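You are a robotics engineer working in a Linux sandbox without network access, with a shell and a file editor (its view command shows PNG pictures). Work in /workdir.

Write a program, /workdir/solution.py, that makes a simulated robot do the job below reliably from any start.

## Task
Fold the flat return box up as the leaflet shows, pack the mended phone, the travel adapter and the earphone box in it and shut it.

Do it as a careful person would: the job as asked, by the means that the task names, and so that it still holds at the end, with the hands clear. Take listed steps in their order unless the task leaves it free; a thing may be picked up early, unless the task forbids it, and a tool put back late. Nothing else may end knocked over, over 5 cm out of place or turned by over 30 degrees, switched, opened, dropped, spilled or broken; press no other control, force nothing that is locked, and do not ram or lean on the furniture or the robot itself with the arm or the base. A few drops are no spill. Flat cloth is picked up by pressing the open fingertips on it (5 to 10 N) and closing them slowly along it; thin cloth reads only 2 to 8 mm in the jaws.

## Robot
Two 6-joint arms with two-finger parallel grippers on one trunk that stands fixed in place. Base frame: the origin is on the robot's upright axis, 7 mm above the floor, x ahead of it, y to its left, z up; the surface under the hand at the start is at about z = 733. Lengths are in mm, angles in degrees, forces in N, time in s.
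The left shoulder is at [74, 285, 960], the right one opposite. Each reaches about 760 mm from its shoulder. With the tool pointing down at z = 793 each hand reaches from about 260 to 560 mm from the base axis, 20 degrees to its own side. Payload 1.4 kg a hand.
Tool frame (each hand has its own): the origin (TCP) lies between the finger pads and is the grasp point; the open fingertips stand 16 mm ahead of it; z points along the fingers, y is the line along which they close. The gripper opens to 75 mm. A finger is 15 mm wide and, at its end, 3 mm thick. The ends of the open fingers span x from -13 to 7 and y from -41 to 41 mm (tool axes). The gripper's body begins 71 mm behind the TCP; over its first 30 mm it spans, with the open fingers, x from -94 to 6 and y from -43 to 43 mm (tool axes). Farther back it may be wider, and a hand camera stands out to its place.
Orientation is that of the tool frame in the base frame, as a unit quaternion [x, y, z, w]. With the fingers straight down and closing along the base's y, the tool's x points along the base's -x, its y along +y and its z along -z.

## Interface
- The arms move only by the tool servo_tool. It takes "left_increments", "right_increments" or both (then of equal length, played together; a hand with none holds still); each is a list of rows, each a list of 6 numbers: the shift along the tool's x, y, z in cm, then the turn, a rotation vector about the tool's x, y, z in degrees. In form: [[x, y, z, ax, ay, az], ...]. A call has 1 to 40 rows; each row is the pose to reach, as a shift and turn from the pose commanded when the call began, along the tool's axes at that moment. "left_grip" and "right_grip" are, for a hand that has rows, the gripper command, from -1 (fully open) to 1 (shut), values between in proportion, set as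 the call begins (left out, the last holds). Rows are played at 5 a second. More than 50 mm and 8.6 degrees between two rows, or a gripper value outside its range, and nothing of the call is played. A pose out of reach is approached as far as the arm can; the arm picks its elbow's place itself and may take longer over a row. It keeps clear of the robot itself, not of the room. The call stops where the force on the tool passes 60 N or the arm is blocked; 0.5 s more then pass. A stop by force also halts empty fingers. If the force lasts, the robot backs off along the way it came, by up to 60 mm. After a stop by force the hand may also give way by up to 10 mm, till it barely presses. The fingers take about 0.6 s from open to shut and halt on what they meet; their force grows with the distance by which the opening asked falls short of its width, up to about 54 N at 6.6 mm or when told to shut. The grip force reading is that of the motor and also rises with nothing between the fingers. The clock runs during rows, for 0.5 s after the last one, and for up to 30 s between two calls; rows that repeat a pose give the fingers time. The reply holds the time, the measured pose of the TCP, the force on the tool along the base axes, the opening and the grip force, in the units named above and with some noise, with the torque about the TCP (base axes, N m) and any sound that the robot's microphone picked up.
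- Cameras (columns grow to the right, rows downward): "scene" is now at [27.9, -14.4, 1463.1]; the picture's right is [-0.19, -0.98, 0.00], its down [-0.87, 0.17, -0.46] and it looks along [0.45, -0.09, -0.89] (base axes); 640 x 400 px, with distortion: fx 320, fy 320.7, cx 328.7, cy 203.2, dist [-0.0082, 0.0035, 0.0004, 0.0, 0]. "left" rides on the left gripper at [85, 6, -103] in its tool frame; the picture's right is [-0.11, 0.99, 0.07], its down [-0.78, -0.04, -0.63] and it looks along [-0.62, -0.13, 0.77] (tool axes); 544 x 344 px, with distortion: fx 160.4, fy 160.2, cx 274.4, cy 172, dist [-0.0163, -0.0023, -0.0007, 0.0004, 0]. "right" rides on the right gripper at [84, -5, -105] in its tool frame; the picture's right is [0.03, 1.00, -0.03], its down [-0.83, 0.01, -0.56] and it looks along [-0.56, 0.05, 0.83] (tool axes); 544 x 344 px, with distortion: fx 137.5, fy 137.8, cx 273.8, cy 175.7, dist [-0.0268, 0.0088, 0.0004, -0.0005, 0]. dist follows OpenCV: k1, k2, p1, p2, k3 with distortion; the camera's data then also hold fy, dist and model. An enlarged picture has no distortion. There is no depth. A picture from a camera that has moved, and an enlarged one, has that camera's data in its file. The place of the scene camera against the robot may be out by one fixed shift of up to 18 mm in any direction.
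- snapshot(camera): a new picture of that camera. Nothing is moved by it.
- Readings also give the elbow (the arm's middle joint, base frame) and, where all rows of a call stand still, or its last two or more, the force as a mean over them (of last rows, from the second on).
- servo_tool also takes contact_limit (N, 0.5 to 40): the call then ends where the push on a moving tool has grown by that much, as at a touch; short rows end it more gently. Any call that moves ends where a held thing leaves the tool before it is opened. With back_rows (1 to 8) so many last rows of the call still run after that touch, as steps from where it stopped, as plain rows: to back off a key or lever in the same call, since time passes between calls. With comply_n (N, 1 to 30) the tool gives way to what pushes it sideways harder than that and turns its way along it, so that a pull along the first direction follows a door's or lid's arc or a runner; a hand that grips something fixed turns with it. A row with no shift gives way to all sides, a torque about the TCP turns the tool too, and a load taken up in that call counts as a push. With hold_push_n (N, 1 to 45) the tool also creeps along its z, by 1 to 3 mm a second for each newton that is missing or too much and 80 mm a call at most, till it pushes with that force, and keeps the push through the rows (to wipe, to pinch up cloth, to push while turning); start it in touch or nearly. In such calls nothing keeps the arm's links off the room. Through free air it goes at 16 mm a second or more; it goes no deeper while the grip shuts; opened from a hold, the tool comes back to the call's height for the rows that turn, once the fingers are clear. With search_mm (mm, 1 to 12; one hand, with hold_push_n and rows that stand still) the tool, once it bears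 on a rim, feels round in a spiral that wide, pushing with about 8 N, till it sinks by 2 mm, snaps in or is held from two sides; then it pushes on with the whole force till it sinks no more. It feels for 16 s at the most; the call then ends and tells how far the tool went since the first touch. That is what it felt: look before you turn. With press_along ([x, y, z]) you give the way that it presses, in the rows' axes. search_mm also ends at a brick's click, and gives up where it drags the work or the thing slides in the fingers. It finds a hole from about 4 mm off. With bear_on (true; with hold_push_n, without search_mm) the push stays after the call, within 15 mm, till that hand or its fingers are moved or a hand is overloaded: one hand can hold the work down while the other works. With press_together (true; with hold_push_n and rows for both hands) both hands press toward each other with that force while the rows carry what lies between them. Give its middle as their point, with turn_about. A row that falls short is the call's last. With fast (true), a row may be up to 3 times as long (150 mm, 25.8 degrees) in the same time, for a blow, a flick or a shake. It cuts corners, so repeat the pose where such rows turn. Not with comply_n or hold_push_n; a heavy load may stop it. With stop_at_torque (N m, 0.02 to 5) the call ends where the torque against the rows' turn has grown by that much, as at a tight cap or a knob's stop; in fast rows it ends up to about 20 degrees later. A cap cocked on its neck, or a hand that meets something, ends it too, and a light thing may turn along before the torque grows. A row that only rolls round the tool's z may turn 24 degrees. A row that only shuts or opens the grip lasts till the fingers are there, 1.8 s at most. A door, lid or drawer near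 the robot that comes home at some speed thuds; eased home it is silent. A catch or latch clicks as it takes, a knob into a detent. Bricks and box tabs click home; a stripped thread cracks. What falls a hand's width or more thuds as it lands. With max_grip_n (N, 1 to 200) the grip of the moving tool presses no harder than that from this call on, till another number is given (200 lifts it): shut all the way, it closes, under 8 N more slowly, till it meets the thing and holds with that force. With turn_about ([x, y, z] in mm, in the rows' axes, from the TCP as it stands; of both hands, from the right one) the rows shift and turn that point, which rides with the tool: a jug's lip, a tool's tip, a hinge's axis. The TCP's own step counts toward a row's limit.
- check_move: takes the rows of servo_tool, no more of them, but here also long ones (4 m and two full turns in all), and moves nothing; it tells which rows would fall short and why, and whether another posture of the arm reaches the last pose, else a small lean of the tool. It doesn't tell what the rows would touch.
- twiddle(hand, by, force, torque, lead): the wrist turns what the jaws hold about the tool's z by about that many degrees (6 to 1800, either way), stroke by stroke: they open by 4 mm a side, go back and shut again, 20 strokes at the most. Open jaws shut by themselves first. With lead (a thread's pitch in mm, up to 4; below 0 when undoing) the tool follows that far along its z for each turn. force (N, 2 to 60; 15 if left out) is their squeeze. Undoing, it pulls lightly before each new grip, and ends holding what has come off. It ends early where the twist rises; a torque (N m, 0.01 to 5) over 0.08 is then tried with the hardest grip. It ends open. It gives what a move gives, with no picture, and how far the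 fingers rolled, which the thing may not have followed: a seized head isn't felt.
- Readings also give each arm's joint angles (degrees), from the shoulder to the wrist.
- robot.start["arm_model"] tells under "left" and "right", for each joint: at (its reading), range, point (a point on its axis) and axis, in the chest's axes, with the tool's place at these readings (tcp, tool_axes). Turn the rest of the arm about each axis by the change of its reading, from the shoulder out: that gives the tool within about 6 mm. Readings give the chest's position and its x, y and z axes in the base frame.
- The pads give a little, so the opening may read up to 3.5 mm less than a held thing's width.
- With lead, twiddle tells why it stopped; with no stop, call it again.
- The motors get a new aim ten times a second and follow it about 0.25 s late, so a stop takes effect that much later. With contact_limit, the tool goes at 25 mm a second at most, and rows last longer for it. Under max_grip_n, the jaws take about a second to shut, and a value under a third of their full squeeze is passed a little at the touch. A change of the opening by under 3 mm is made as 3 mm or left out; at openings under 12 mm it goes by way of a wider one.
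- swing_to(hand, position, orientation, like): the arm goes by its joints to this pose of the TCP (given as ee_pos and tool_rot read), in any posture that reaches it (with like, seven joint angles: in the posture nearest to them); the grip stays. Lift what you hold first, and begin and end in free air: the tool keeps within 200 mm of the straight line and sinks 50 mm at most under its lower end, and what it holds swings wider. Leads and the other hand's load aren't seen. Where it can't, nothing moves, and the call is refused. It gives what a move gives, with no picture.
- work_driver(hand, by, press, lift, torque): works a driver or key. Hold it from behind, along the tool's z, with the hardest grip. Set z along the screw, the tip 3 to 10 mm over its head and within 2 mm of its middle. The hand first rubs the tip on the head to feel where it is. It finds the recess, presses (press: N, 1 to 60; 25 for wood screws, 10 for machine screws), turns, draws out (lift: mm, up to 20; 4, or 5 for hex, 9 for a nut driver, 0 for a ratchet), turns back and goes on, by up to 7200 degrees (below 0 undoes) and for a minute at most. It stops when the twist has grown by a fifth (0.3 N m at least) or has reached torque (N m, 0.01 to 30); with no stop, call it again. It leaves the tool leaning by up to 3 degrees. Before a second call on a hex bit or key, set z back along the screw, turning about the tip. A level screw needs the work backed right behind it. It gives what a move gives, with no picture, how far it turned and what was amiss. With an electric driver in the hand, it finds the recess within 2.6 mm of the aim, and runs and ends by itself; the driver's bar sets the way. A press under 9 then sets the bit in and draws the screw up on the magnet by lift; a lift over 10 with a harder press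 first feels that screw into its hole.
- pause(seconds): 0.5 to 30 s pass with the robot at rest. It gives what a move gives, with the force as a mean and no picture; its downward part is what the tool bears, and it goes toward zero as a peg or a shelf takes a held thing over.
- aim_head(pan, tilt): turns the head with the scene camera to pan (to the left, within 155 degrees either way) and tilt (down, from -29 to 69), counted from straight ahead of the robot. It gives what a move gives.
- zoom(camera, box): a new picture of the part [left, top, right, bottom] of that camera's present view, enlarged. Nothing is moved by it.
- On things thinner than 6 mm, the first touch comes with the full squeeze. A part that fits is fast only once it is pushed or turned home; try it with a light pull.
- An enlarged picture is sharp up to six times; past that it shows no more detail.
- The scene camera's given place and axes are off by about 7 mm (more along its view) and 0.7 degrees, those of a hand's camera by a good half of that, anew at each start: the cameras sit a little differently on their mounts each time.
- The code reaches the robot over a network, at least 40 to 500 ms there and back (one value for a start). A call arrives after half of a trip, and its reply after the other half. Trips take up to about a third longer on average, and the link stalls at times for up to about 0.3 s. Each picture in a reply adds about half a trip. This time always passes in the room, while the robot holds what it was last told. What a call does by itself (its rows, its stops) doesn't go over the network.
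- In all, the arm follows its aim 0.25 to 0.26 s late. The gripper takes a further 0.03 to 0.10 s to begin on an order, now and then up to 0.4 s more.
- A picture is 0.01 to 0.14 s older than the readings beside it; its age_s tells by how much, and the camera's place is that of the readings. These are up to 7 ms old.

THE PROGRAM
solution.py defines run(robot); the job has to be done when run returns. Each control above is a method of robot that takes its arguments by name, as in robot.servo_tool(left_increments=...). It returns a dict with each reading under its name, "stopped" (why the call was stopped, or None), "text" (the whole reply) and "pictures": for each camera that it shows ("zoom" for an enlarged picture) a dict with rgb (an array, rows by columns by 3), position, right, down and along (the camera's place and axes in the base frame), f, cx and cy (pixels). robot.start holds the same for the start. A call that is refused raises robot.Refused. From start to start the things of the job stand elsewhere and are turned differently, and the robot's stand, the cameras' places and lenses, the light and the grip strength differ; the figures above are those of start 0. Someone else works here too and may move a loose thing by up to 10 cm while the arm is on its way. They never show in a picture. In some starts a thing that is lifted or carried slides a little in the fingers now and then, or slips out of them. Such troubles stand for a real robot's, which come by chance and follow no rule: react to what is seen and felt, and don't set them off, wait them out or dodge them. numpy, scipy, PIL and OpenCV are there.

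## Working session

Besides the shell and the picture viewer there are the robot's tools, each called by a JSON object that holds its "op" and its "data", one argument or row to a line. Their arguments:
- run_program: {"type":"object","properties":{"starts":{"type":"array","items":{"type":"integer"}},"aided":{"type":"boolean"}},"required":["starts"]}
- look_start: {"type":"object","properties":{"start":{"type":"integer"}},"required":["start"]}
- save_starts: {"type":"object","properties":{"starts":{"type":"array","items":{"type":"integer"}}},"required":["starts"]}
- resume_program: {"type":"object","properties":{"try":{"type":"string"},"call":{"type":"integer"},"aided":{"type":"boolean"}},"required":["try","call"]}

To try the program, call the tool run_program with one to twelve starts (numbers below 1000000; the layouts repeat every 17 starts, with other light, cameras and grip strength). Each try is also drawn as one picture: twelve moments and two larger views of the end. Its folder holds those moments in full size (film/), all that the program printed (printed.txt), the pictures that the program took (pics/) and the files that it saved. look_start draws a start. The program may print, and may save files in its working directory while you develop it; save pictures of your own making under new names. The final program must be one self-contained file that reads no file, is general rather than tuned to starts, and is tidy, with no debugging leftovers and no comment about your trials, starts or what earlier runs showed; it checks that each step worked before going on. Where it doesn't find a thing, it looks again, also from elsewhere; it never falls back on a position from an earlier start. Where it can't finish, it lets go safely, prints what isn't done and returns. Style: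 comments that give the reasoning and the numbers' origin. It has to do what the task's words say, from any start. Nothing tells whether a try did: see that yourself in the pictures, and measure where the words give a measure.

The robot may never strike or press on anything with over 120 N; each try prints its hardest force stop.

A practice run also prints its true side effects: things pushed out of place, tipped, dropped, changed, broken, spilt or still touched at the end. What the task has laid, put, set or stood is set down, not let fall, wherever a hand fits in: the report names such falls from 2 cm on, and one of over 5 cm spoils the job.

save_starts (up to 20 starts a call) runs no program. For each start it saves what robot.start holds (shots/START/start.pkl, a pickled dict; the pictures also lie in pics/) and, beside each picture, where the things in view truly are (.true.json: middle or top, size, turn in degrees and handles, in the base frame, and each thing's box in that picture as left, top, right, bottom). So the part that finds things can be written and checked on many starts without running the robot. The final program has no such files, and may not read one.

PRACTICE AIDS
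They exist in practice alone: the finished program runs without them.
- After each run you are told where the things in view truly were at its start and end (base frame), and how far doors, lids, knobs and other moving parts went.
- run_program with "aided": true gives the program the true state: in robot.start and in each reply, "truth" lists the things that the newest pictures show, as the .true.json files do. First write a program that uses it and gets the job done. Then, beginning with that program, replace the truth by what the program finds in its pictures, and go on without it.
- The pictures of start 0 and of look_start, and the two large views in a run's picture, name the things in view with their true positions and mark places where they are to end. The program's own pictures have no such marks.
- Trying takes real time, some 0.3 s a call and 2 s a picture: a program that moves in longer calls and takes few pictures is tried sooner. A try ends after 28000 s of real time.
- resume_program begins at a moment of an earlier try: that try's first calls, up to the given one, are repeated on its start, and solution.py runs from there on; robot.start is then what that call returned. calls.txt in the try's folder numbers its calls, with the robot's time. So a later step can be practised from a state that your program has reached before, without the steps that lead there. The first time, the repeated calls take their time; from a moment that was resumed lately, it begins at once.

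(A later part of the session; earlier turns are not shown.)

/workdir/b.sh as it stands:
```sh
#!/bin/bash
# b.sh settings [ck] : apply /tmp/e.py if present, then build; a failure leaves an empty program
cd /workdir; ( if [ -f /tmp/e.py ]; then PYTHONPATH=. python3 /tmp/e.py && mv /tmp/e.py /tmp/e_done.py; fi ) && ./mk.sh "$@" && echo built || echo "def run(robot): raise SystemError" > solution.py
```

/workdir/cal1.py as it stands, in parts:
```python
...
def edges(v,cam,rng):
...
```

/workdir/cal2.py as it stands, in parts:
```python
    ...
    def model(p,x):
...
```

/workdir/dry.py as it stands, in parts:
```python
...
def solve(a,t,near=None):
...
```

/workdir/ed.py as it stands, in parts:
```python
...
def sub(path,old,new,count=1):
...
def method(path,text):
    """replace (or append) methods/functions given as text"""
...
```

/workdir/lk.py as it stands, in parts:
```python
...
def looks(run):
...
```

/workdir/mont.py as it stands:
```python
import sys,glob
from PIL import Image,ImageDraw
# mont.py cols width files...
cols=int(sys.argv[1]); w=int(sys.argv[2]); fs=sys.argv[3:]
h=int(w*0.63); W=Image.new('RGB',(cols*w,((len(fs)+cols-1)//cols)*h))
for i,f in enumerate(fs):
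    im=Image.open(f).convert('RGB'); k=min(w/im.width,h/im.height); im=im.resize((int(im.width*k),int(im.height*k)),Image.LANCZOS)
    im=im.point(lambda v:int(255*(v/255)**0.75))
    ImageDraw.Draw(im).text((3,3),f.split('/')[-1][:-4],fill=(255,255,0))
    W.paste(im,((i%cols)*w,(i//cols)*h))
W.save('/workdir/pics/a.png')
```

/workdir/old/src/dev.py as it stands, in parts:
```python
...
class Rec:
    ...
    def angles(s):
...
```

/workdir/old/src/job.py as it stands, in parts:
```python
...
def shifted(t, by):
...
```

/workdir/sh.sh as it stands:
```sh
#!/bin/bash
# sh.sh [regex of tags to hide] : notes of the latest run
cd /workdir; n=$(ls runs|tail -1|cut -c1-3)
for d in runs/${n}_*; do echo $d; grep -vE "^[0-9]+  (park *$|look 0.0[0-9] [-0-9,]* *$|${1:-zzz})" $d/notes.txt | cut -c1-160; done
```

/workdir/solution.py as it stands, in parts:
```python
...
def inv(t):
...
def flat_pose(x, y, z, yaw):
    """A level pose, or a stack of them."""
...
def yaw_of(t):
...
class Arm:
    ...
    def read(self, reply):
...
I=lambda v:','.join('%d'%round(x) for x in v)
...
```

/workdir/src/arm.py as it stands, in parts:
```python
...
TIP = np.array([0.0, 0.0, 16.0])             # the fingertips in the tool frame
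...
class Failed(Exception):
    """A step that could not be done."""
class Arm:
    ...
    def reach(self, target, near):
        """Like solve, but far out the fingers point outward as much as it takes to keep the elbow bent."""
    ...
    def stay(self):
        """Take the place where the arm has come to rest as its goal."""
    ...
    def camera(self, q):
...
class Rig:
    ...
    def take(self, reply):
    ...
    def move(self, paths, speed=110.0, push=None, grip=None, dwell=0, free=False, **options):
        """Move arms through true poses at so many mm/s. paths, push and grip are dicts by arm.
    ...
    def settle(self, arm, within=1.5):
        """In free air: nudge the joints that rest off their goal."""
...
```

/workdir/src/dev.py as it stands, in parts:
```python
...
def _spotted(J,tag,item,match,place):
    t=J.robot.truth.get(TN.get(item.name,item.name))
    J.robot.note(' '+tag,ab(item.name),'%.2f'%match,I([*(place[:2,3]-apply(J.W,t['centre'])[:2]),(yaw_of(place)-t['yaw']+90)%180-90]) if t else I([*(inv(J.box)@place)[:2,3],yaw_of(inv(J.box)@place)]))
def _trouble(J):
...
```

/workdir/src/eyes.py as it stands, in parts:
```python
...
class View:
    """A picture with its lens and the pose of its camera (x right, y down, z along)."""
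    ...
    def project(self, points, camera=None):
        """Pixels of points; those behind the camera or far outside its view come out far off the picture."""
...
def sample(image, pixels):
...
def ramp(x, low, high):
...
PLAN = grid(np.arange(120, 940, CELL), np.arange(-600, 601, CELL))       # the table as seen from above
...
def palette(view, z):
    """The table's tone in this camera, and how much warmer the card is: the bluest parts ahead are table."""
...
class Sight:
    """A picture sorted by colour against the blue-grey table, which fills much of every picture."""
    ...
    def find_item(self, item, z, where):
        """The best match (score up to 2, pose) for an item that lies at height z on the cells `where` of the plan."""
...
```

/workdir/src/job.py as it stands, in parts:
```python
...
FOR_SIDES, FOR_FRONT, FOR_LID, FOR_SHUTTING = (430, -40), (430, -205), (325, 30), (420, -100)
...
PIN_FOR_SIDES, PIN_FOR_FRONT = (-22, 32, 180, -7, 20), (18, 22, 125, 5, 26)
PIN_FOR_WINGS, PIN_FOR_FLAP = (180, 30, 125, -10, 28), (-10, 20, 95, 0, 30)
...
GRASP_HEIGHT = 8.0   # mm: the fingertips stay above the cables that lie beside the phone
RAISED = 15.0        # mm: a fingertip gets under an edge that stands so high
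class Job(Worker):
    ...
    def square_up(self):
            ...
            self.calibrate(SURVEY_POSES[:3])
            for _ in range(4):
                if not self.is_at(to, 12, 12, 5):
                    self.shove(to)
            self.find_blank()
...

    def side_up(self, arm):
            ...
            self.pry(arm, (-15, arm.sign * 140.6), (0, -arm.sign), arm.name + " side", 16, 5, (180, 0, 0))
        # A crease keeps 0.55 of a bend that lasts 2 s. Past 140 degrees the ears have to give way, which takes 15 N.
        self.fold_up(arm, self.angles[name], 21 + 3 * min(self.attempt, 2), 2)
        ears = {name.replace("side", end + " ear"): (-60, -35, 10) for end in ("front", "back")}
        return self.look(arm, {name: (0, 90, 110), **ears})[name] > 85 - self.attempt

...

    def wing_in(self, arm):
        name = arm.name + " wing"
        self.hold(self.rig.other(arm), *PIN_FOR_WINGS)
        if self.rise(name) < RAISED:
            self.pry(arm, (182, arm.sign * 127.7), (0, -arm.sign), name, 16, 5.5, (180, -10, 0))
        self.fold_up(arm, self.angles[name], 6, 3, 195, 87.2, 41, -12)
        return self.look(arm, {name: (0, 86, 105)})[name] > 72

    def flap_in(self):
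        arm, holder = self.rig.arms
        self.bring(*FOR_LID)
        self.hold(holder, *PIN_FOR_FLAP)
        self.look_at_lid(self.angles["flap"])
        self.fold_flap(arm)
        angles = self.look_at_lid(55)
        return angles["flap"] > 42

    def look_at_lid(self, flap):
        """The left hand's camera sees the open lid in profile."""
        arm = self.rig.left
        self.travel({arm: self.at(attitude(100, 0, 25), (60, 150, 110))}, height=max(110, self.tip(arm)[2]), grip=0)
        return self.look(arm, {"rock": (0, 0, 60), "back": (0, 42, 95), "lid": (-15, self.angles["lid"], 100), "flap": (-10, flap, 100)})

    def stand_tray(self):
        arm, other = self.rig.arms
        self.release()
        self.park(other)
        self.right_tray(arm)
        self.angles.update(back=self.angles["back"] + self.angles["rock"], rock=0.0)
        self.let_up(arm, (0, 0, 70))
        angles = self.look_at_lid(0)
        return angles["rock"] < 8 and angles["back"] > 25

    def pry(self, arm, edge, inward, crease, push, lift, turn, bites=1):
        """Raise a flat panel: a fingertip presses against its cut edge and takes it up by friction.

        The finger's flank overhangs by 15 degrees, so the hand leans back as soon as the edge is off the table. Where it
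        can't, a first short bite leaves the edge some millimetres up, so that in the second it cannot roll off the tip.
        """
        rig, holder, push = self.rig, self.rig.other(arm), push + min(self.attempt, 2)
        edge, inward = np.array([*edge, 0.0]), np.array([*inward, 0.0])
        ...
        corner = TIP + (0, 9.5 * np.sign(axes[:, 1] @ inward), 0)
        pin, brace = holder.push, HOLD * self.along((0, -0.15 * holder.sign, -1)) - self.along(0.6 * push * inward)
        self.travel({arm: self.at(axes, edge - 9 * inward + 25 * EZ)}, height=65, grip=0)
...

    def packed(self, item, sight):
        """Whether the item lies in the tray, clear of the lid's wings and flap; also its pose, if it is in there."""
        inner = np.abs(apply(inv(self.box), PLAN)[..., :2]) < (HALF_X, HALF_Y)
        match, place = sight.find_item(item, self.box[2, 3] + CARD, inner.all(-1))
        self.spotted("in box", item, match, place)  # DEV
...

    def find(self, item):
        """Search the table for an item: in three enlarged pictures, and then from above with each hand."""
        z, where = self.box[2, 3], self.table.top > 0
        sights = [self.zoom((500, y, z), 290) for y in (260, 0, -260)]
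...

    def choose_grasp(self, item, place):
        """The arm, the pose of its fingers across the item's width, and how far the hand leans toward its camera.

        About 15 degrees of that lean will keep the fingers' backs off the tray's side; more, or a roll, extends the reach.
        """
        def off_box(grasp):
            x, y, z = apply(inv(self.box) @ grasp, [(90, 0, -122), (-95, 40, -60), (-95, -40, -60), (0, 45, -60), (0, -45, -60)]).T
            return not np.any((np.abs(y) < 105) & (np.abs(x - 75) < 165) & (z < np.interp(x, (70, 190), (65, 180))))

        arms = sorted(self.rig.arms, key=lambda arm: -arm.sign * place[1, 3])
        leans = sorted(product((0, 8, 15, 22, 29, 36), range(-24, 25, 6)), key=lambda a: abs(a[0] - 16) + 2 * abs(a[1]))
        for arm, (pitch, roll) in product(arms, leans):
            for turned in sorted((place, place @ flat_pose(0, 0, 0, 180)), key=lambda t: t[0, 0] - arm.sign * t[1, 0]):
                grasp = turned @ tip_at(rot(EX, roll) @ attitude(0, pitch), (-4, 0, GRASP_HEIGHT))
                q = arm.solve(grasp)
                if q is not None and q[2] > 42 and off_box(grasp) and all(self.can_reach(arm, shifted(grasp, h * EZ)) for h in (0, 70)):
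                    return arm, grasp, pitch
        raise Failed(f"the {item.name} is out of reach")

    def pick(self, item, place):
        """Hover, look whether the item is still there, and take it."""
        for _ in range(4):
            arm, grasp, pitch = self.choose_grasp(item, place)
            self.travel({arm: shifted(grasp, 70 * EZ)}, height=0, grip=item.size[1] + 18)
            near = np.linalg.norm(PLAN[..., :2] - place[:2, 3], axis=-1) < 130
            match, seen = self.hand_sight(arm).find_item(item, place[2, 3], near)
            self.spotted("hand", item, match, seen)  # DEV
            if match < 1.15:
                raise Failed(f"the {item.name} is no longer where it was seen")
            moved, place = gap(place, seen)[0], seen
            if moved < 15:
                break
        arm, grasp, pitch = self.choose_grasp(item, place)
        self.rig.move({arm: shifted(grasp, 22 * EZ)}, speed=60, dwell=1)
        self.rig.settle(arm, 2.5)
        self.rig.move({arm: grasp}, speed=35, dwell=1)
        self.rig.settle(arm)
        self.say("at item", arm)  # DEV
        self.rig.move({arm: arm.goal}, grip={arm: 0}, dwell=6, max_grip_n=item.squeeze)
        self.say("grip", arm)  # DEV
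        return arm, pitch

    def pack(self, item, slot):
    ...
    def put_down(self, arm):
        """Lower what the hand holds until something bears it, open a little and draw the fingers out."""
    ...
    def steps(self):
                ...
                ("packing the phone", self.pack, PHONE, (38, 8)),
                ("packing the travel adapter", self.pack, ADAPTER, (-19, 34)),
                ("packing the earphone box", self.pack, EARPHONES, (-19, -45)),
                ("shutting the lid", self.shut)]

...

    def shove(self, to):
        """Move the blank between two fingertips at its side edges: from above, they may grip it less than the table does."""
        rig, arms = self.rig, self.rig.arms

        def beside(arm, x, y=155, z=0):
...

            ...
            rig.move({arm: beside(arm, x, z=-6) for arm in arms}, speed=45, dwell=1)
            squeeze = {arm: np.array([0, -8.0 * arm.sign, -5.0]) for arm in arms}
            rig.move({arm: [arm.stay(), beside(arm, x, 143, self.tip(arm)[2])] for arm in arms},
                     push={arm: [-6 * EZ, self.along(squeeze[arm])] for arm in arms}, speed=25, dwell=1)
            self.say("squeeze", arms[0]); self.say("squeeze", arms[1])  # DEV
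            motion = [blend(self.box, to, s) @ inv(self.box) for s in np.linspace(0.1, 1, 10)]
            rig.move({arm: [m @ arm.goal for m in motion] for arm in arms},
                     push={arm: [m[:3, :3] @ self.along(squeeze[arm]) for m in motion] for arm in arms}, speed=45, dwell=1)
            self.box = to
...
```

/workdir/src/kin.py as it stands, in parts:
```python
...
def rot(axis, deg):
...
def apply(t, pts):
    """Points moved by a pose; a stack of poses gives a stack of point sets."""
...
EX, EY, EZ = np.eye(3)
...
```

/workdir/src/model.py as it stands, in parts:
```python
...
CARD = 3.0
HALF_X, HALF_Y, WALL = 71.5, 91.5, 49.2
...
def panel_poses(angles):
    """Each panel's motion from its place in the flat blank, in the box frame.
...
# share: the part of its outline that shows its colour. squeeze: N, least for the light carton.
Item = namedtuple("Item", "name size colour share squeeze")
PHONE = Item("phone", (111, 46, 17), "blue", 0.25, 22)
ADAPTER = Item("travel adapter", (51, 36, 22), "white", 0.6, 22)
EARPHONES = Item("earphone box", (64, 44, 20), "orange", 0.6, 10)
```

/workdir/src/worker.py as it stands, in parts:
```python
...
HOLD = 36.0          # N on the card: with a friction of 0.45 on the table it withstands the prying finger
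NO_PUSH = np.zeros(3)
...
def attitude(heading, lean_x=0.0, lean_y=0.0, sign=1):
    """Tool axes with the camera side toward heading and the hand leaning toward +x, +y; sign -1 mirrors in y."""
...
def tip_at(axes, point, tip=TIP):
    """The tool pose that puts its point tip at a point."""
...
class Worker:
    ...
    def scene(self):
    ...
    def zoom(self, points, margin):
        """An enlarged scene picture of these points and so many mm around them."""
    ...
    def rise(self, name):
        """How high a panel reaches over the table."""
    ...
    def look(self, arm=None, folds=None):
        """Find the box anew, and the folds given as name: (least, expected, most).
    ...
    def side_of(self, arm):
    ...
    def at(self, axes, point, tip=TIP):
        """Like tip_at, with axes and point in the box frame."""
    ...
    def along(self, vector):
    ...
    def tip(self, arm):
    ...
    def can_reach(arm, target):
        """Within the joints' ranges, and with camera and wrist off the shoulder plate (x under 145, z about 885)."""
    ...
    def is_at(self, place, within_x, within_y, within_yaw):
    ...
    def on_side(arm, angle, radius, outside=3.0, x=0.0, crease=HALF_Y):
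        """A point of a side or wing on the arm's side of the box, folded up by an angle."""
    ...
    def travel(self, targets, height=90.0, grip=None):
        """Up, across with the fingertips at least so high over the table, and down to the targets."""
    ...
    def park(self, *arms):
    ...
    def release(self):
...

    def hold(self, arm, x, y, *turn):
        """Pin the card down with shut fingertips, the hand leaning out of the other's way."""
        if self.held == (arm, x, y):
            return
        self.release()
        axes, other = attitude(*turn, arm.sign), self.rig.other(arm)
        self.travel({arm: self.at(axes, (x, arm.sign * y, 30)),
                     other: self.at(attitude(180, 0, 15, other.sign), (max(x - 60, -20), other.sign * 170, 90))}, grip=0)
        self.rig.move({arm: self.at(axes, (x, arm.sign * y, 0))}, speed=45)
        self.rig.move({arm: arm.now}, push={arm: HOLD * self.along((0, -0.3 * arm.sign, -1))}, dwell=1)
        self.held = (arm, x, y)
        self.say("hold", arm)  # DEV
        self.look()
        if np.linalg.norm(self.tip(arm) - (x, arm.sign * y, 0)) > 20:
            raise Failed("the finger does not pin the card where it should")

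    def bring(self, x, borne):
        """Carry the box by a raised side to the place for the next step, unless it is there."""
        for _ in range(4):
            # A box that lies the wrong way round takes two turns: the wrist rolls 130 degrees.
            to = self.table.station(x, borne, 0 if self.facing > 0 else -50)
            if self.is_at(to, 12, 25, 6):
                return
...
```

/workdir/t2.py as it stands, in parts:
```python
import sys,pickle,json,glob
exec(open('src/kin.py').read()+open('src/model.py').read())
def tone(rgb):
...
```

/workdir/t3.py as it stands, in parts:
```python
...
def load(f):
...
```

```bash
cd /workdir; cat > /tmp/e.py <<'EOF'
from ed import *
J='src/job.py'; W='src/worker.py'
sub(J,"HOLD * self.along((0, -0.15 * holder.sign, -1)) - self.along(0.6 * push * inward)","-HOLD * EZ - self.along(0.6 * push * inward)")
sub(J,"21 + 3 * min(self.attempt, 2), 2)","22, 2.5 if self.angles[name] < 70 else 0.5)")
sub(J,"lasts 2 s","lasts 2.5 s")
sub(J,"[name] > 85 - self.attempt","[name] > 83 - self.attempt")
method(W,'''    def hold(self, arm, x, y, *turn):
        """Pin the card down with shut fingertips, the hand leaning out of the other's way."""
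        if self.held != (arm, x, y):
            self.release()
            other = self.rig.other(arm)
            self.travel({arm: self.at(attitude(*turn, arm.sign), (x, arm.sign * y, 30)),
                         other: self.at(attitude(180, 0, 15, other.sign), (max(x - 60, -20), other.sign * 170, 90))}, grip=0)
            self.pin(arm, x, y, *turn)
            self.look()
            if np.linalg.norm(self.tip(arm) - (x, arm.sign * y, 0)) > 22:
                raise Failed("the finger does not pin the card where it should")

    def pin(self, arm, x, y, *turn, against=0.0):
        """Come down on the card and bear on it, while the other hand pushes toward this one with so many N."""
        other = self.rig.other(arm)
        self.rig.move({arm: self.at(attitude(*turn, arm.sign), (x, arm.sign * y, 0))}, speed=45)
        self.rig.move({arm: arm.now, other: [other.goal] * 9}, dwell=1,
                      push={arm: HOLD * self.along((0, -0.2 * arm.sign, -1)),
                            other: np.linspace(NO_PUSH, self.along((0, against * arm.sign, 0)), 9)})
        self.held = (arm, x, y)
        self.say("hold", arm)  # DEV
''')
method(J,'''    def wing_in(self, arm):
        name = arm.name + " wing"
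        self.get_under_wing(arm)
        # Angle, part of the width, N toward the crease, N round it.
        steps = [(12, 0.84, 7, 3), (28, 0.8, 6, 5), (45, 0.75, 3, 5), (70, 0.68, 1, 5), (95, 0.65, 0, 5), (125, 0.7, 1, 6), (155, 0.72, 1.5, 6)]
        self.fold_up(arm, steps, 2, 198, 87.2, 41, -12)
        return self.look(arm, {name: (0, 86, 105)})[name] > 72

    def get_under_wing(self, arm):
        """One hand tips the tray back by 9 degrees, so that the lid hovers. Then it pins the lid, with the wing on the other's finger."""
        rig, s, holder, rock = self.rig, arm.sign, self.rig.other(arm), self.angles["rock"]

        def hook(angle, away=0.0):
            rim = apply(panel_poses({"rock": angle})["floor"], (-63, -s * 30, 51))
            return self.at(attitude(95, 0, 28, -s), rim + (9 + away, 0, -18))

        def finger(y, z):
            return self.at(attitude(180, -12, 38, s), (198, s * y, z))
        self.release()
        self.travel({holder: hook(rock, 20), arm: finger(145, 8)}, height=110, grip=0)
        rig.move({holder: [hook(rock), hook(rock - 9)]}, speed=30, dwell=1)
        self.say("tipped", holder)  # DEV
        rig.move({arm: [finger(136, 4), finger(122, 4)]}, speed=30, dwell=1)
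        rig.settle(arm, 2.5)
        self.say("under", arm)  # DEV
        rig.move({holder: hook(rock, 15)}, speed=30)
        self.travel({holder: self.at(attitude(*PIN_FOR_WINGS[2:], -s), (PIN_FOR_WINGS[0], -s * PIN_FOR_WINGS[1], 45))})
        self.say("rests", arm)  # DEV
        self.pin(holder, *PIN_FOR_WINGS, against=8)
        self.say("pinned", arm)  # DEV

    def side_up(self, arm):
        name = self.side_of(arm)
        rest = self.angles[name]
        self.hold(self.rig.other(arm), *PIN_FOR_SIDES)
        if self.rise(name) < RAISED:
            self.pry(arm, (-15, arm.sign * 140.6), (0, -arm.sign), arm.name + " side", 16, 5, (180, 0, 0))
        self.travel({arm: self.at(attitude(180, 0, 35, arm.sign), (0, arm.sign * 155, 5))}, height=60, grip=0)
        # Angle, part of the width, N toward the crease, N round it. The first two slide along the table. Past 140 degrees
        # the ears have to give way, which takes 15 N. A crease keeps 0.55 of a bend that lasts 2.5 s.
        steps = np.array([(2, 1.15, 0, -3), (3, 0.88, 3, -3), (25, 0.8, 2.5, 3.5), (45, 0.75, 1, 5), (70, 0.68, 0, 5),
                          (95, 0.65, 0, 5), (115, 0.68, 0.5, 6), (135, 0.72, 1, 7), (155, 0.72, 1.5, 22)])
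        if rest > 20:
            steps[:, 2:] *= np.clip((steps[:, :1] - rest) / 40, 0, 1)
        self.fold_up(arm, steps, 2.5 if rest < 70 else 0.5)
        ears = {name.replace("side", end + " ear"): (-60, -35, 10) for end in ("front", "back")}
        return self.look(arm, {name: (0, 90, 110), **ears})[name] > 83 - self.attempt

    def fold_up(self, arm, steps, seconds, x=0.0, crease=HALF_Y, width=WALL, pitch=0):
        """With the fingertips behind a side or wing, press it far over for a while, since it springs half way back."""
        s = arm.sign

        def place(angle, radius=0.65):
            axes = attitude(180, pitch, np.clip(65 - 0.3 * angle, 20, 35), s)
            return self.at(axes, self.on_side(arm, angle, radius * width, 3, x, crease))
        forces = [self.along(rot(EX, s * a) @ (0, -s * inward, turning)) for a, _, inward, turning in steps]
        self.rig.move({arm: [place(a, r) for a, r, _, _ in steps]}, push={arm: forces}, speed=45)
        self.say("up", arm)  # DEV
        self.rig.take(self.robot.pause(seconds=seconds))
        self.say("folded", arm)  # DEV
        if self.tip(arm)[2] < 5:
            raise Failed("the finger has slipped off the card")
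        self.rig.move({arm: [place(120), place(85), place(50, 0.8), place(35, 1.35)]}, push={arm: NO_PUSH}, speed=70)
        self.say("free", arm)  # DEV
''')
sub(J,"""            squeeze = {arm: np.array([0, -8.0 * arm.sign, -5.0]) for arm in arms}
            rig.move({arm: [arm.stay(), beside(arm, x, 143, self.tip(arm)[2])] for arm in arms},
                     push={arm: [-6 * EZ, self.along(squeeze[arm])] for arm in arms}, speed=25, dwell=1)
""","""            squeeze = {arm: self.along((0, -9.0 * arm.sign, 0)) for arm in arms}
            rig.move({arm: [arm.stay(), beside(arm, x, 143, self.tip(arm)[2])] for arm in arms},
                     push={arm: [-5 * EZ, squeeze[arm] - 3.5 * EZ] for arm in arms}, speed=25, dwell=1)
""")
sub(J,"""push={arm: [m[:3, :3] @ self.along(squeeze[arm]) for m in motion] for arm in arms}, speed=45, dwell=1)""",
"""push={arm: [m[:3, :3] @ squeeze[arm] - down * EZ for m in motion] for arm in arms}, speed=45, dwell=1)""")
sub(J,"""    def shove(self, to):
        \"\"\"Move the blank between two fingertips at its side edges: from above, they may grip it less than the table does.\"\"\"""",
"""    def shove(self, to, down):
        \"\"\"Move the blank between two fingertips at its side edges: from above, they may grip it less than the table does.

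        They bear on the table with down (N): sticky ones follow best without, slippery ones may need it to keep the edges.
        \"\"\"""")
sub(J,"""            for _ in range(4):
                if not self.is_at(to, 12, 12, 5):
                    self.shove(to)""","""            for down in (0, 0, 4, 0):
                if not self.is_at(to, 12, 12, 5):
                    self.shove(to, down)""")
EOF
./b.sh "TRIES=2" runs/070_start21/ck_09_272.txt
```

```text
built
```

{"op": "resume_program", "data": {
  "try": "070_start21",
  "call": 272,
  "aided": true
}}

```text
start 21: the program ran to its end; ended at 910 s after 158 calls; force stops 0; side effects: none; picture: runs/075_start21/film.png
truly, at the start (base frame, mm): flat return box middle [418.0, -38.0, 739.0], turned -88.0 degrees; mended phone middle [517.0, 209.0, 746.0], turned -16.0 degrees; flat return box inside top [419.0, -38.0, 741.0], turned -88.0 degrees; travel adapter middle [469.0, -274.0, 749.0], turned 77.0 degrees; earphone box middle [380.0, -263.0, 748.0], turned -22.0 degrees; flat return box left front ear middle [316.0, 74.0, 739.0], turned to -0.0 degrees (shut 90.0, open 0.0); flat return box inner wall middle [266.0, -43.0, 739.0], turned to -0.0 degrees (shut 90.0, open 0.0); flat return box wall top middle [294.0, -42.0, 739.0], turned to -0.0 degrees (shut 90.0, open 0.0); flat return box front wall middle [322.0, -41.0, 739.0], turned to -0.0 degrees (shut 90.0, open 0.0); flat return box left side middle [414.0, 78.0, 739.0], turned to 0.0 degrees (shut 90.0, open 0.0); flat return box right front ear middle [324.0, -157.0, 739.0], turned to -0.0 degrees (shut 90.0, open 0.0); flat return box right side middle [422.0, -154.0, 739.0], turned to 0.0 degrees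 (shut 90.0, open 0.0); flat return box left back ear middle [509.0, 81.0, 739.0], turned to 0.0 degrees (shut 90.0, open 0.0); blue charging lead middle [332.0, 285.0, 740.0]; narrow blue plug middle [436.0, 229.0, 742.0], turned -77.0 degrees; flat return box back wall middle [514.0, -35.0, 739.0], turned to -0.0 degrees (shut 90.0, open 0.0)
truly, at the end (base frame, mm): flat return box middle [431.0, 0.0, 739.0], turned -91.0 degrees; mended phone middle [468.0, 11.0, 749.0], turned -91.0 degrees; flat return box inside top [433.0, 0.0, 741.0], turned -91.0 degrees; travel adapter middle [411.0, 20.0, 752.0], turned 86.0 degrees; earphone box middle [410.0, -47.0, 751.0], turned 89.0 degrees; blue charging lead middle [332.0, 285.0, 740.0]; green charging lead middle [353.0, 463.0, 740.0]; narrow green plug middle [426.0, 401.0, 742.0], turned -122.0 degrees; wide blue plug middle [431.0, 330.0, 742.0], turned -89.0 degrees; wide green plug middle [474.0, 462.0, 742.0], turned -86.0 degrees; narrow blue plug middle [436.0, 229.0, 742.0], turned -77.0 degrees; flat return box right side middle [429.0, -92.0, 764.0], turned to 89.4 degrees (shut 90.0, open 0.0); flat return box left side middle [433.0, 92.0, 764.0], turned to 90.0 degrees (shut 90.0, open 0.0); charger switch middle [601.0, 519.0, 801.0], slid to 0.0 (shut 0.0, open 14.0); flat return box wall top middle [363.0, 1.0, 788.0], turned to 90.2 degrees (shut 90.0, open 0.0); flat return box front wall middle [359.0, 2.0, 764.0], turned to 89.4 degrees (shut 90.0, open 0.0)
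truly, parts that move: flat return box left front ear turns from 90 (shut) to 0 (open) degrees: -0 at the start, -0 to -0 on the way, -0 at the end; flat return box inner wall turns from 90 (shut) to 0 (open) degrees: -0 at the start, -0 to 88.9 on the way, 88.9 at the end; flat return box wall top turns from 90 (shut) to 0 (open) degrees: -0 at the start, -0 to 90.3 on the way, 90.2 at the end; flat return box front wall turns from 90 (shut) to 0 (open) degrees: -0 at the start, -0 to 89.4 on the way, 89.4 at the end; flat return box left side turns from 90 (shut) to 0 (open) degrees: 0 at the start, 0 to 90.1 on the way, 90 at the end; flat return box right front ear turns from 90 (shut) to 0 (open) degrees: -0 at the start, -0 to 89.6 on the way, 89.6 at the end; flat return box right side turns from 90 (shut) to 0 (open) degrees: 0 at the start, 0 to 89.4 on the way, 89.4 at the end; flat return box left back ear turns from 90 (shut) to 0 (open) degrees: 0 at the start, 0 to 88.6 on the way, 86.5 at the end
```

```bash
cd /workdir; ./sh.sh "open|bear"
```

```text
runs/075_start21
272  # 9 wing_in 324,-4,-1
275  tipped r -2,-32,100 F 2,0,0 back=5 rock=36 
277  under l 198,121,3 F -3,0,1 
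279  rests l 198,121,3 F -2,1,1 
281  hold r 171,-31,-5 F 0,-4,26 back=-0 lw=10 rock=41 
281  pinned l 197,120,2 F -1,8,0 
282  up l 196,54,11 F -2,1,5 lw=164 
283  folded l 196,55,9 F -2,0,4 
284  free l 194,134,27 F 3,-1,-1 lw=94 
286 LOOK! 0.07 -6,-1,0 lw 101/94
286  # 10 wing_in 317,-5,-2
289  tipped l -2,31,99 F 1,-1,0 back=8 rock=33 BOX 5,0,0 
290  under r 196,-121,4 F -1,0,0 BOX 5,0,0 
292  rests r 197,-121,4 F 0,-1,0 BOX 6,0,1 
294  hold l 172,36,-7 F 0,6,28 back=0 rw=17 rock=40 BOX 6,1,0 
294  pinned r 197,-119,4 F -2,-10,1 BOX 6,1,0 
295  up r 197,-61,11 F -2,0,4 rw=164 BOX 6,1,0 
296  folded r 197,-62,11 F -2,-1,4 BOX 6,1,0 
297  free r 196,-134,28 F 2,0,0 rw=93 BOX 6,1,0 
299 LOOK! 0.09 -7,0,0 rw 93/93
299  # 11 stand_tray 315,-4,-2
301  park BOX 7,0,0 
303  righted l 5,9,6 F 1,3,12 back=42 rock=0 BOX 5,0,0 
307  look 0.01 1,0,0 rock 0/0 back 39/42 lid 4/0 flap 3/0
307  # 12 flap_in 322,-4,-2
310  hold r -19,-26,0 F 1,-5,28 
314  look 0.01 1,0,0 rock 0/0 back 38/42 lid 5/0 flap 3/0
315  behind flap l 221,15,120 F -2,1,-1 w64 
316  lid up l 105,20,170 F 4,-1,0 w64 back=72 lid=4 
318  pinch l 117,17,187 F 2,0,2 w2 lid=6 flap=17 
319  flap l 215,21,107 F -3,2,0 w2 back=32 lid=1 flap=108 
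322  flap free l 190,26,200 F 0,0,0 w40 back=44 flap=58 
325  look 0.01 2,1,0 rock 0/0 back 37/44 lid 9/0 flap 55/58
325  # 13 pack 322,-3,-2
330  pinch r 0,-93,30 F 1,0,0 w2 
331  brought r -1,-94,30 F 0,0,1 w2 
335  look 0.08 2,0,0 ls 91/90 rs 89/89
339  scene phone 1.90 1,1,0
341  hand phone 1.86 0,-1,0
343  at item l 87,206,7 F 0,1,1 w64 
344  grip l 87,206,6 F 0,0,1 w44 
345  carry l 87,206,27 F 0,-1,-2 w44 phone@85,207,28 y-16 t1 
346  carry l 36,3,73 F 0,0,-1 w44 phone@37,11,70 y-90 t2 
351  low l 38,3,22 F -1,0,-2 w44 phone@39,10,18 y-90 t2 
352  down l 35,5,14 F -2,2,6 w44 phone@37,11,12 y-90 t0 
354  out l 34,4,79 F 0,0,-1 w51 
357  in box phone 1.92 0,-1,0
357  # 14 pack 420,-6,-1
361  scene ta 1.98 0,-11,-1
363  hand ta 1.15 -2,-9,0
365  hand ta 1.98 -2,-12,-2
373  at item r 31,-361,11 F 3,15,9 w54 ta@27,-372,12 y78 t0 
374  grip r 31,-361,11 F 2,15,8 w37 
375  carry r 31,-355,21 F 2,10,-4 w37 ta@29,-367,20 y77 t4 
376  carry r -22,36,73 F -2,-2,-2 w37 ta@-21,18,72 y87 t2 
382  low r -19,39,20 F 0,1,-1 w37 ta@-19,21,18 y87 t1 
383  down r -21,38,15 F 0,0,8 w37 ta@-20,20,16 y87 t1 
385  out r -21,36,77 F 0,0,-1 w44 
388  in box ta 1.66 7,-9,-10
388  # 15 pack 421,-6,-1
392  scene eb 1.70 1,-1,0
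394  hand eb 1.68 -2,-1,0
396  at item r -46,-267,8 F 0,1,1 w62 
397  grip r -46,-267,8 F 0,1,1 w41 
398  carry r -45,-267,30 F 1,1,-1 w41 eb@-47,-265,32 y-21 t0 
399  carry r -20,-41,75 F -2,-2,0 w41 eb@-18,-47,76 y89 t0 
400  low r -20,-41,20 F 1,0,1 w41 eb@-18,-46,20 y89 t0 
401  down r -20,-41,12 F 0,-1,4 w41 eb@-18,-46,14 y89 t0 
403  out r -22,-41,76 F 0,0,-1 w48 eb@-20,-47,14 y90 t0 
406  in box eb 0.71 58,79,2
406 AGAIN pack it did not hold
408  in box eb 0.71 58,79,2
411  scene eb 1.57 233,350,87
413  hand eb 1.65 238,321,87
415  hand eb 1.61 250,330,87
423  at item l 240,290,25 F 0,-1,2 w62 
424  grip l 241,290,25 F -1,-1,3 
424  down l 241,290,25 F -1,-1,3 
426  out l 241,295,77 F 0,0,-1 w6 
426 AT pack:1503
428 AGAIN pack the earphone box is not in the fingers
428 GAVE UP 15 packing the earphone box
430  end 
```

```bash
cd /workdir; ls runs/075_start21/pics | tail -50 | grep png | tr '\n' ' '; sed -n '/^class Sight/,/^def fit_box/p' src/eyes.py; sed -n '/^def palette/,/^class Sight/p' src/eyes.py
```

```text
391_zoom.png 392_zoom.png 394_left.png 411_zoom.png 412_zoom.png 413_zoom.png 414_zoom.png 415_zoom.png 417_right.png 419_right.png 443_zoom.png 444_zoom.png 445_zoom.png 446_zoom.png 447_zoom.png 450_right.png 462_zoom.png 463_zoom.png 464_zoom.png 465_zoom.png 466_zoom.png 467_zoom.png 469_left.png 471_left.png 487_zoom.png class Sight:
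    """A picture sorted by colour against the blue-grey table, which fills much of every picture."""

    def __init__(self, view, table, card):
        self.view = view
        tone = tone_of(view.rgb)
        near = (np.abs(tone - table) < (0.11, 0.06, 0.4)).all(-1)
        warmth, green, light = np.moveaxis(np.float32(tone - (np.median(tone[near], 0) if near.mean() > 0.05 else table)), -1, 0)
        self.tone = np.dstack([warmth, green, light])  # DEV
        # Grey things (arms, floor, adapter) are about 0.22 warmer than the table, the card about 0.6.
        self.table = ramp(np.abs(warmth), 0.16, 0.09) * ramp(np.abs(green), 0.1, 0.05) * ramp(light, -0.6, -0.4) * ramp(light, 0.3, 0.18)
        self.card = ramp(warmth / card, 0.5, 0.7) * ramp(warmth / card, 2.1, 1.8)
        hue = green / np.maximum(warmth, 0.1)         # red -0.3, orange 0 to 0.2, yellow 0.35
        self.colour = {"blue": ramp(warmth, -0.09, -0.18),
                       "orange": ramp(warmth / card, 1.6, 1.9) * ramp(np.abs(hue - 0.06), 0.27, 0.19),
                       "white": ramp(light, 0.08, 0.2) * (1 - self.card) * ramp(np.abs(warmth - 0.25), 0.25, 0.15)}
        # What is neither card nor table may hide the card, so it hardly counts against it.
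        self.evidence = np.float32(1.05 * self.card - 0.95 * self.table - 0.05)
        # The open flutes make a cut edge a dark line.
        lines = cv2.morphologyEx(light, cv2.MORPH_BLACKHAT, disc(5))
        self.flutes = cv2.GaussianBlur(np.float32(ramp(lines, 0.05, 0.45) * cv2.dilate(self.card, disc(3))), (0, 0), 1.5)

    def from_above(self, image, z):
        pixels = self.view.project(PLAN + z * EZ)
        return sample(np.float32(image), pixels) * self.view.inside(pixels)

    def box_score(self, boxes, angles, edged):
        """For a stack of poses and angles: card covered less table covered, plus cut edges that lie on dark lines."""
        view, poses = self.view, panel_poses(angles)
        total = np.array([masked_sum(self.evidence, silhouette(self.card.shape, c)) for c in zip(*box_solids(view, boxes, angles))])
        for name in [n for n in edged if len(CUT_EDGES.get(n, ()))]:
            t, edge = boxes @ poses[name], CUT_EDGES[name]
            points = apply(t, edge[:, :3])
            to_eye = view.pose[:3, 3] - points
            facing = (edge[:, 3:] @ np.swapaxes(t[:, :3, :3], 1, 2) * to_eye).sum(-1) / np.linalg.norm(to_eye, axis=-1)
            pixels = view.project(points)
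            total += 30 * (sample(self.flutes, pixels) * view.inside(pixels) * ramp(facing, 0.2, 0.7)).sum(1)
        return total

    def box_mask(self, box, angles):
        return silhouette(self.card.shape, box_solids(self.view, box, angles))

    def misfit(self, box, angles):
        """The share of the outline that has table just inside it or card just outside."""
        mask = self.box_mask(box, angles)
        inner = cv2.erode(mask, disc(3)) - cv2.erode(mask, disc(6))
        outer = cv2.dilate(mask, disc(6)) - cv2.dilate(mask, disc(3))
        wrong = masked_sum(self.table, inner) + masked_sum(self.card, outer)
        return (wrong + 20) / (wrong + masked_sum(self.card, inner) + 20)

    def find_item(self, item, z, where):
        """The best match (score up to 2, pose) for an item that lies at height z on the cells `where` of the plan."""
        length, width, height = item.size
        own = self.colour[item.colour]
        foreign = np.maximum((1 - self.table) * (1 - self.card), own)
        maps = [self.from_above(m, z + height / 2) for m in (1 - foreign, own)]
        matches = []
        for yaw in range(0, 180, 12):
            depth = depth_in(yaw, -length / 2, length / 2, width / 2)[60:-60, 60:-60]
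            inside, ring = depth > 0, (depth < -14) & (depth > -28)
            # An item fills its rectangle, lies free all round (unlike the labels and cases of the
            # chargers' row) and shows its colour on a good part of it.
            score = summed(maps[0], ring / ring.sum() - inside / inside.sum()) + np.minimum(summed(maps[1], inside / inside.sum()) / item.share, 1)
            cell = np.unravel_index((score * where).argmax(), score.shape)
            matches.append((score[cell] * where[cell], *PLAN[cell][:2], yaw))
        match, *guess = max(matches)
        corners = np.array([(x, y, h) for x in (-length / 2, length / 2) for y in (-width / 2, width / 2) for h in (0, height)])
        evidence = np.float32(own + foreign - 1)

        def fit(p):
            solids = self.view.project(apply(flat_pose(p[0], p[1], z, p[2]), corners * p[3][:, None, None]))
            return 3 * np.array([masked_sum(evidence, silhouette(own.shape, [s])) for s in solids])
        p, _ = search(fit, guess + [1], [(g - 20, g + 20) for g in guess] + [(0.85, 1.15)], 30)
        return match, flat_pose(p[0], p[1], z, p[2])


def fit_box(sights, box, angles, ranges, shift, turn):
def palette(view, z):
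    """The table's tone in this camera, and how much warmer the card is: the bluest parts ahead are table."""
    pixels = view.project(grid(np.arange(340, 720, CELL), np.arange(-450, 450, CELL)) + z * EZ)
    tones = sample(tone_of(view.rgb), pixels)[view.inside(pixels)]
    table = np.median(tones[tones[:, 0] < np.percentile(tones[:, 0], 50)], 0)
    warmth = tones[:, 0] - table[0]
    return table, np.median(np.r_[0.6, warmth[(warmth > 0.42) & (warmth < 1.1)]])


def box_solids(view, box, angles):
    return [view.project(apply(box @ t, CORNERS[name])) for name, t in panel_poses(angles).items()]


class Sight:
```

```bash
cd /workdir; P=runs/075_start21/pics; python3 mont.py 2 560 $P/462_zoom.png $P/415_zoom.png $P/419_right.png $P/471_left.png
```

```text
(no output)
```

View /workdir/pics/a.png

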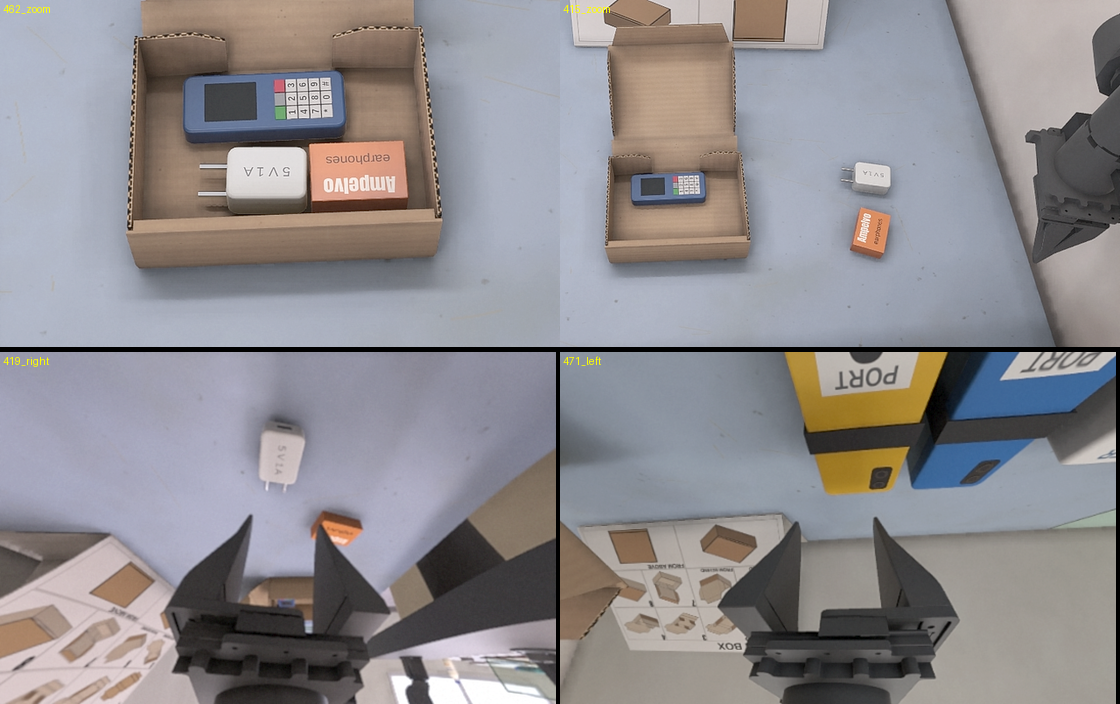

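```bash
cd /workdir; cat > /tmp/e.py <<'EOF'
from ed import *
J='src/job.py'; W='src/worker.py'; E='src/eyes.py'; M='src/model.py'; T='src/table.py'
sub(E,"""        self.card = ramp(warmth / card, 0.5, 0.7) * ramp(warmth / card, 2.1, 1.8)
        hue = green / np.maximum(warmth, 0.1)         # red -0.3, orange 0 to 0.2, yellow 0.35
""","""        hue = green / np.maximum(warmth, 0.1)         # red -0.3, orange -0.1 to 0.2, yellow 0.35
        # Red against green tells orange from card (0.43 of its warmth) even where glare makes it pale.
        orange = ramp((warmth / 2 - green) / card, 0.56, 0.68) * ramp(np.abs(hue - 0.03), 0.27, 0.2)
        self.card = ramp(warmth / card, 0.5, 0.7) * ramp(warmth / card, 2.1, 1.8)
""")
sub(E,"""ramp(warmth / card, 1.6, 1.9) * ramp(np.abs(hue - 0.06), 0.27, 0.19),""","orange,")
sub(E,"""        return match, flat_pose(p[0], p[1], z, p[2])
""","""        # The pins of a Europlug are 19 mm apart; x is to point their way.
        pins = [(length / 2 * p[3] + x, y, height / 2) for x in range(5, 17, 2) for y in (-11.5, -9.5, -7.5, 7.5, 9.5, 11.5)]
        ways = [flat_pose(p[0], p[1], z, p[2] + turn) for turn in (0, 180)]
        return match, max(ways, key=lambda way: sample(np.float32(foreign), self.view.project(apply(way, pins))).sum())
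""")
sub(M,'"name size colour share squeeze")','"name size colour share squeeze pins")')
sub(M,'0.25, 22)','0.25, 22, 0)'); sub(M,'0.6, 22)','0.6, 22, 21)'); sub(M,'0.6, 10)','0.6, 10, 0)')
EOF
./b.sh ""; cat > t5.py <<'EOF'
import pickle,json,glob,sys
exec(open('solution.py').read())
from PIL import Image
def vw(f):
    d=json.load(open(f[:-4]+'.json')); d['rgb']=np.array(Image.open(f).convert('RGB')); return View(d)
for run in sys.argv[1:]:
    S=pickle.load(open(run+'/start.pkl','rb')); v=View(S['pictures']['scene']); tr=json.load(open(glob.glob(run+'/pics/*scene.true.json')[0]))
    tr={t['name']:t for t in (tr if isinstance(tr,list) else tr['things'])}
    z=tr['flat return box']['centre'][2]-1.5; s=Sight(v,*palette(v,z)); out=[]
    for it,n in((ADAPTER,'travel adapter'),(EARPHONES,'earphone box')):
        if n not in tr: continue
        c=np.array(tr[n]['centre']); near=np.linalg.norm(PLAN[...,:2]-c[:2],axis=-1)<50
        m,p=s.find_item(it,z,near); m2,p2=s.find_item(it,z,~near&(PLAN[...,0]>250)&(PLAN[...,0]<760)&(abs(PLAN[...,1])<520))
        out.append('%.2f (%.2f) %4d'%(m,m2,(yaw_of(p)-tr[n]['yaw']+90)%360-90))
    print(run,*out)
EOF
python3 t5.py shots/{0..16} | column -c 150; python3 - <<'EOF'
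import sys; sys.argv=['']; exec(open('t5.py').read())
L=pickle.load(open('runs/075_start21/looks.pkl','rb'))[-1]; v=vw('runs/075_start21/pics/462_zoom.png'); g,p=L['views'][0]; v.pose=v.given@inv(g)@p
s=Sight(v,*L['pal']['scene']); box=L['box']; inner=(np.abs(apply(inv(box),PLAN)[...,:2])<(HALF_X,HALF_Y)).all(-1)
for it in(PHONE,ADAPTER,EARPHONES):
    m,p=s.find_item(it,box[2,3]+3,inner); print(round(m,2),I([*(inv(box)@p)[:2,3],yaw_of(inv(box)@p)]))
print(L['pal'])
EOF
```

```text
built
1.8 35,11,90
1.64 -11,10,-92
1.63 -20,-47,90
{'scene': (array([-0.16583   , -0.02751323,  5.023436  ], dtype=float32), np.float32(0.5430751)), 'left': (array([-0.15240806, -0.01230671,  4.891226  ], dtype=float32), np.float32(0.6014725)), 'right': (array([-0.16049798, -0.07366964,  5.060211  ], dtype=float32), np.float32(0.61002076))}bash: column: command not found
Exception ignored on flushing sys.stdout:
BrokenPipeError: [Errno 32] Broken pipe
```

```bash
cd /workdir; python3 t5.py shots/{0..16} | cut -c7- | paste - - -
```

```text
0 1.55 (1.56)  -67 1.87 (0.75)  180	1 0.68 (1.44)  109 1.44 (0.82)  174	2 1.50 (1.24)   -9 0.54 (0.63)  140
3 2.00 (1.34)    6 1.81 (0.93)    0	4 1.92 (1.10)  173 1.67 (0.90)  180	5 1.17 (1.25)   12 1.83 (1.37)    3
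6 2.00 (1.49)  182 1.76 (1.05)    0	7 1.65 (1.48)   -4 0.52 (0.88)   75	8 0.60 (1.00)   90 1.68 (1.14)   -2
9 1.21 (1.36)   -3 1.77 (0.98)  179	10 1.97 (1.68)  179 1.82 (0.82)    1	11 1.56 (1.37)  175 1.67 (0.85)  179
12 0.48 (1.58)    5 1.60 (0.76)    0	13 1.85 (1.70)    1 1.73 (0.88)    0	14 1.56 (1.32)  117 0.54 (0.88)   -1
15 1.96 (1.76)  187 1.85 (0.88)  180	16 1.98 (1.74)   -1 1.69 (0.91)  195	
```

```bash
cd /workdir; cat > /tmp/e.py <<'EOF'
from ed import *
J='src/job.py'; W='src/worker.py'; E='src/eyes.py'; M='src/model.py'; T='src/table.py'
method(T,'''    def between_ends(self, points):
        """Whether points keep 35 mm from the table's ends, where a wall may stand."""
        return all(self.top[np.linalg.norm(PLAN[..., :2] - (np.clip(x, 400, 650), y), axis=-1) < 35].all() for x, y, _ in points)
''')
method(J,'''    def choose_grasp(self, item, place):
        """The arm, the pose of its fingers across the item's width, and how far the hand leans toward its camera.

        About 15 degrees of that lean will keep the fingers' backs off the tray's side; more, or a roll, extends the reach.
        """
        def has_room(grasp):
            parts = apply(grasp, [(90, 0, -122), (-95, 40, -60), (-95, -40, -60), (0, 45, -60), (0, -45, -60)])
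            x, y, z = apply(inv(self.box), parts).T
            on_box = (np.abs(y) < 105) & (np.abs(x - 75) < 165) & (z < np.interp(x, (70, 190), (65, 180)))
            return not on_box.any() and self.table.between_ends(parts)

        arms = sorted(self.rig.arms, key=lambda arm: -arm.sign * place[1, 3])
        leans = sorted(product(range(-20, 40, 7), range(-30, 31, 6)), key=lambda a: abs(a[0] - 16) + 2 * abs(a[1]))
        for arm, (pitch, roll) in product(arms, leans):
            for turned in sorted((place, place @ flat_pose(0, 0, 0, 180)), key=lambda t: t[0, 0] - arm.sign * t[1, 0]):
                grasp = turned @ tip_at(rot(EX, roll) @ attitude(0, pitch), (-4, 0, GRASP_HEIGHT))
                q = arm.solve(grasp)
                if q is not None and q[2] > 42 and all(self.can_reach(arm, shifted(grasp, h * EZ)) for h in (0, 70)) and has_room(grasp):
                    return arm, grasp, pitch
        raise Failed(f"the {item.name} is out of reach")

    def pack(self, item, slot):
        self.bring(*FOR_SHUTTING)
        self.release()
        self.park(*self.rig.arms)
        self.look()
        done, place = self.packed(item) if self.attempt else (False, None)
        if done:
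            return True
        arm, pitch, place = self.pick(item, self.find(item) if place is None else place)
        # How far from the item's middle, pins included, the fingers have taken it, counted toward the camera.
        grasp = inv(place) @ arm.now
        along = (apply(grasp, TIP)[0] - item.pins / 2) * np.sign(grasp[0, 0])
        target = self.box @ flat_pose(*slot, CARD, arm.sign * 90) @ tip_at(attitude(0, np.clip(pitch, 12, 22)), (along, 0, GRASP_HEIGHT))
        self.rig.carrying = True
        try:
            for stage in (shifted(arm.goal, 20 * EZ), shifted(target, 65 * EZ)):
                if abs(arm.width - item.size[1]) > 9:
                    raise Failed(f"the {item.name} is not in the fingers")
                self.travel({arm: stage}, height=apply(stage, TIP)[2] - self.box[2, 3])
                self.say("carry", arm)  # DEV
            self.rig.settle(arm)
            self.rig.move({arm: shifted(target, 10 * EZ)}, speed=50, dwell=1)
            self.rig.settle(arm, 2.5)
            self.say("low", arm)  # DEV
        finally:
            self.put_down(arm)
        self.park(arm)
        return self.packed(item)[0]
''')
sub(J,"def packed(self, item, sight):","def packed(self, item):")
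sub(J,"match, place = sight.find_item(item, self.box[2, 3] + CARD","match, place = self.zoom(self.box[:3, 3], 130).find_item(item, self.box[2, 3] + CARD")
sub(J,"        return arm, pitch\n","        return arm, pitch, place\n")
sub(J,"z, where = self.box[2, 3], self.table.top > 0","z, where = self.box[2, 3], (self.table.top > 0) & (np.linalg.norm(PLAN[..., :2] - self.box[:2, 3], axis=-1) > 90)")
sub(J,"ADAPTER, (-19, 34))","ADAPTER, (-19, 36))")
sub(J,"EARPHONES, (-19, -45))","EARPHONES, (-19, -42))")
sub(J,"(155, 0.72, 1.5, 6)]\n        self.fold_up(arm, steps, 2,","(152, 0.72, 1.5, 6)]\n        self.fold_up(arm, steps, 0.8,")
sub('src/dev.py',"I([*(place[:2,3]-apply(J.W,t['centre'])[:2]),","I([*apply(inv(place)@J.W,t['centre'])[:2],")
sub(J,"return self.look(arm, {name: (0, 86, 105)})[name] > 72","""rock = self.angles["rock"]
        return self.look(arm, {name: (0, 88, 105), "rock": (rock - 8, rock, rock + 4)})[name] > 72""")
EOF
./b.sh "TRIES=2" runs/075_start21/ck_13_325.txt
```

```text
built
```

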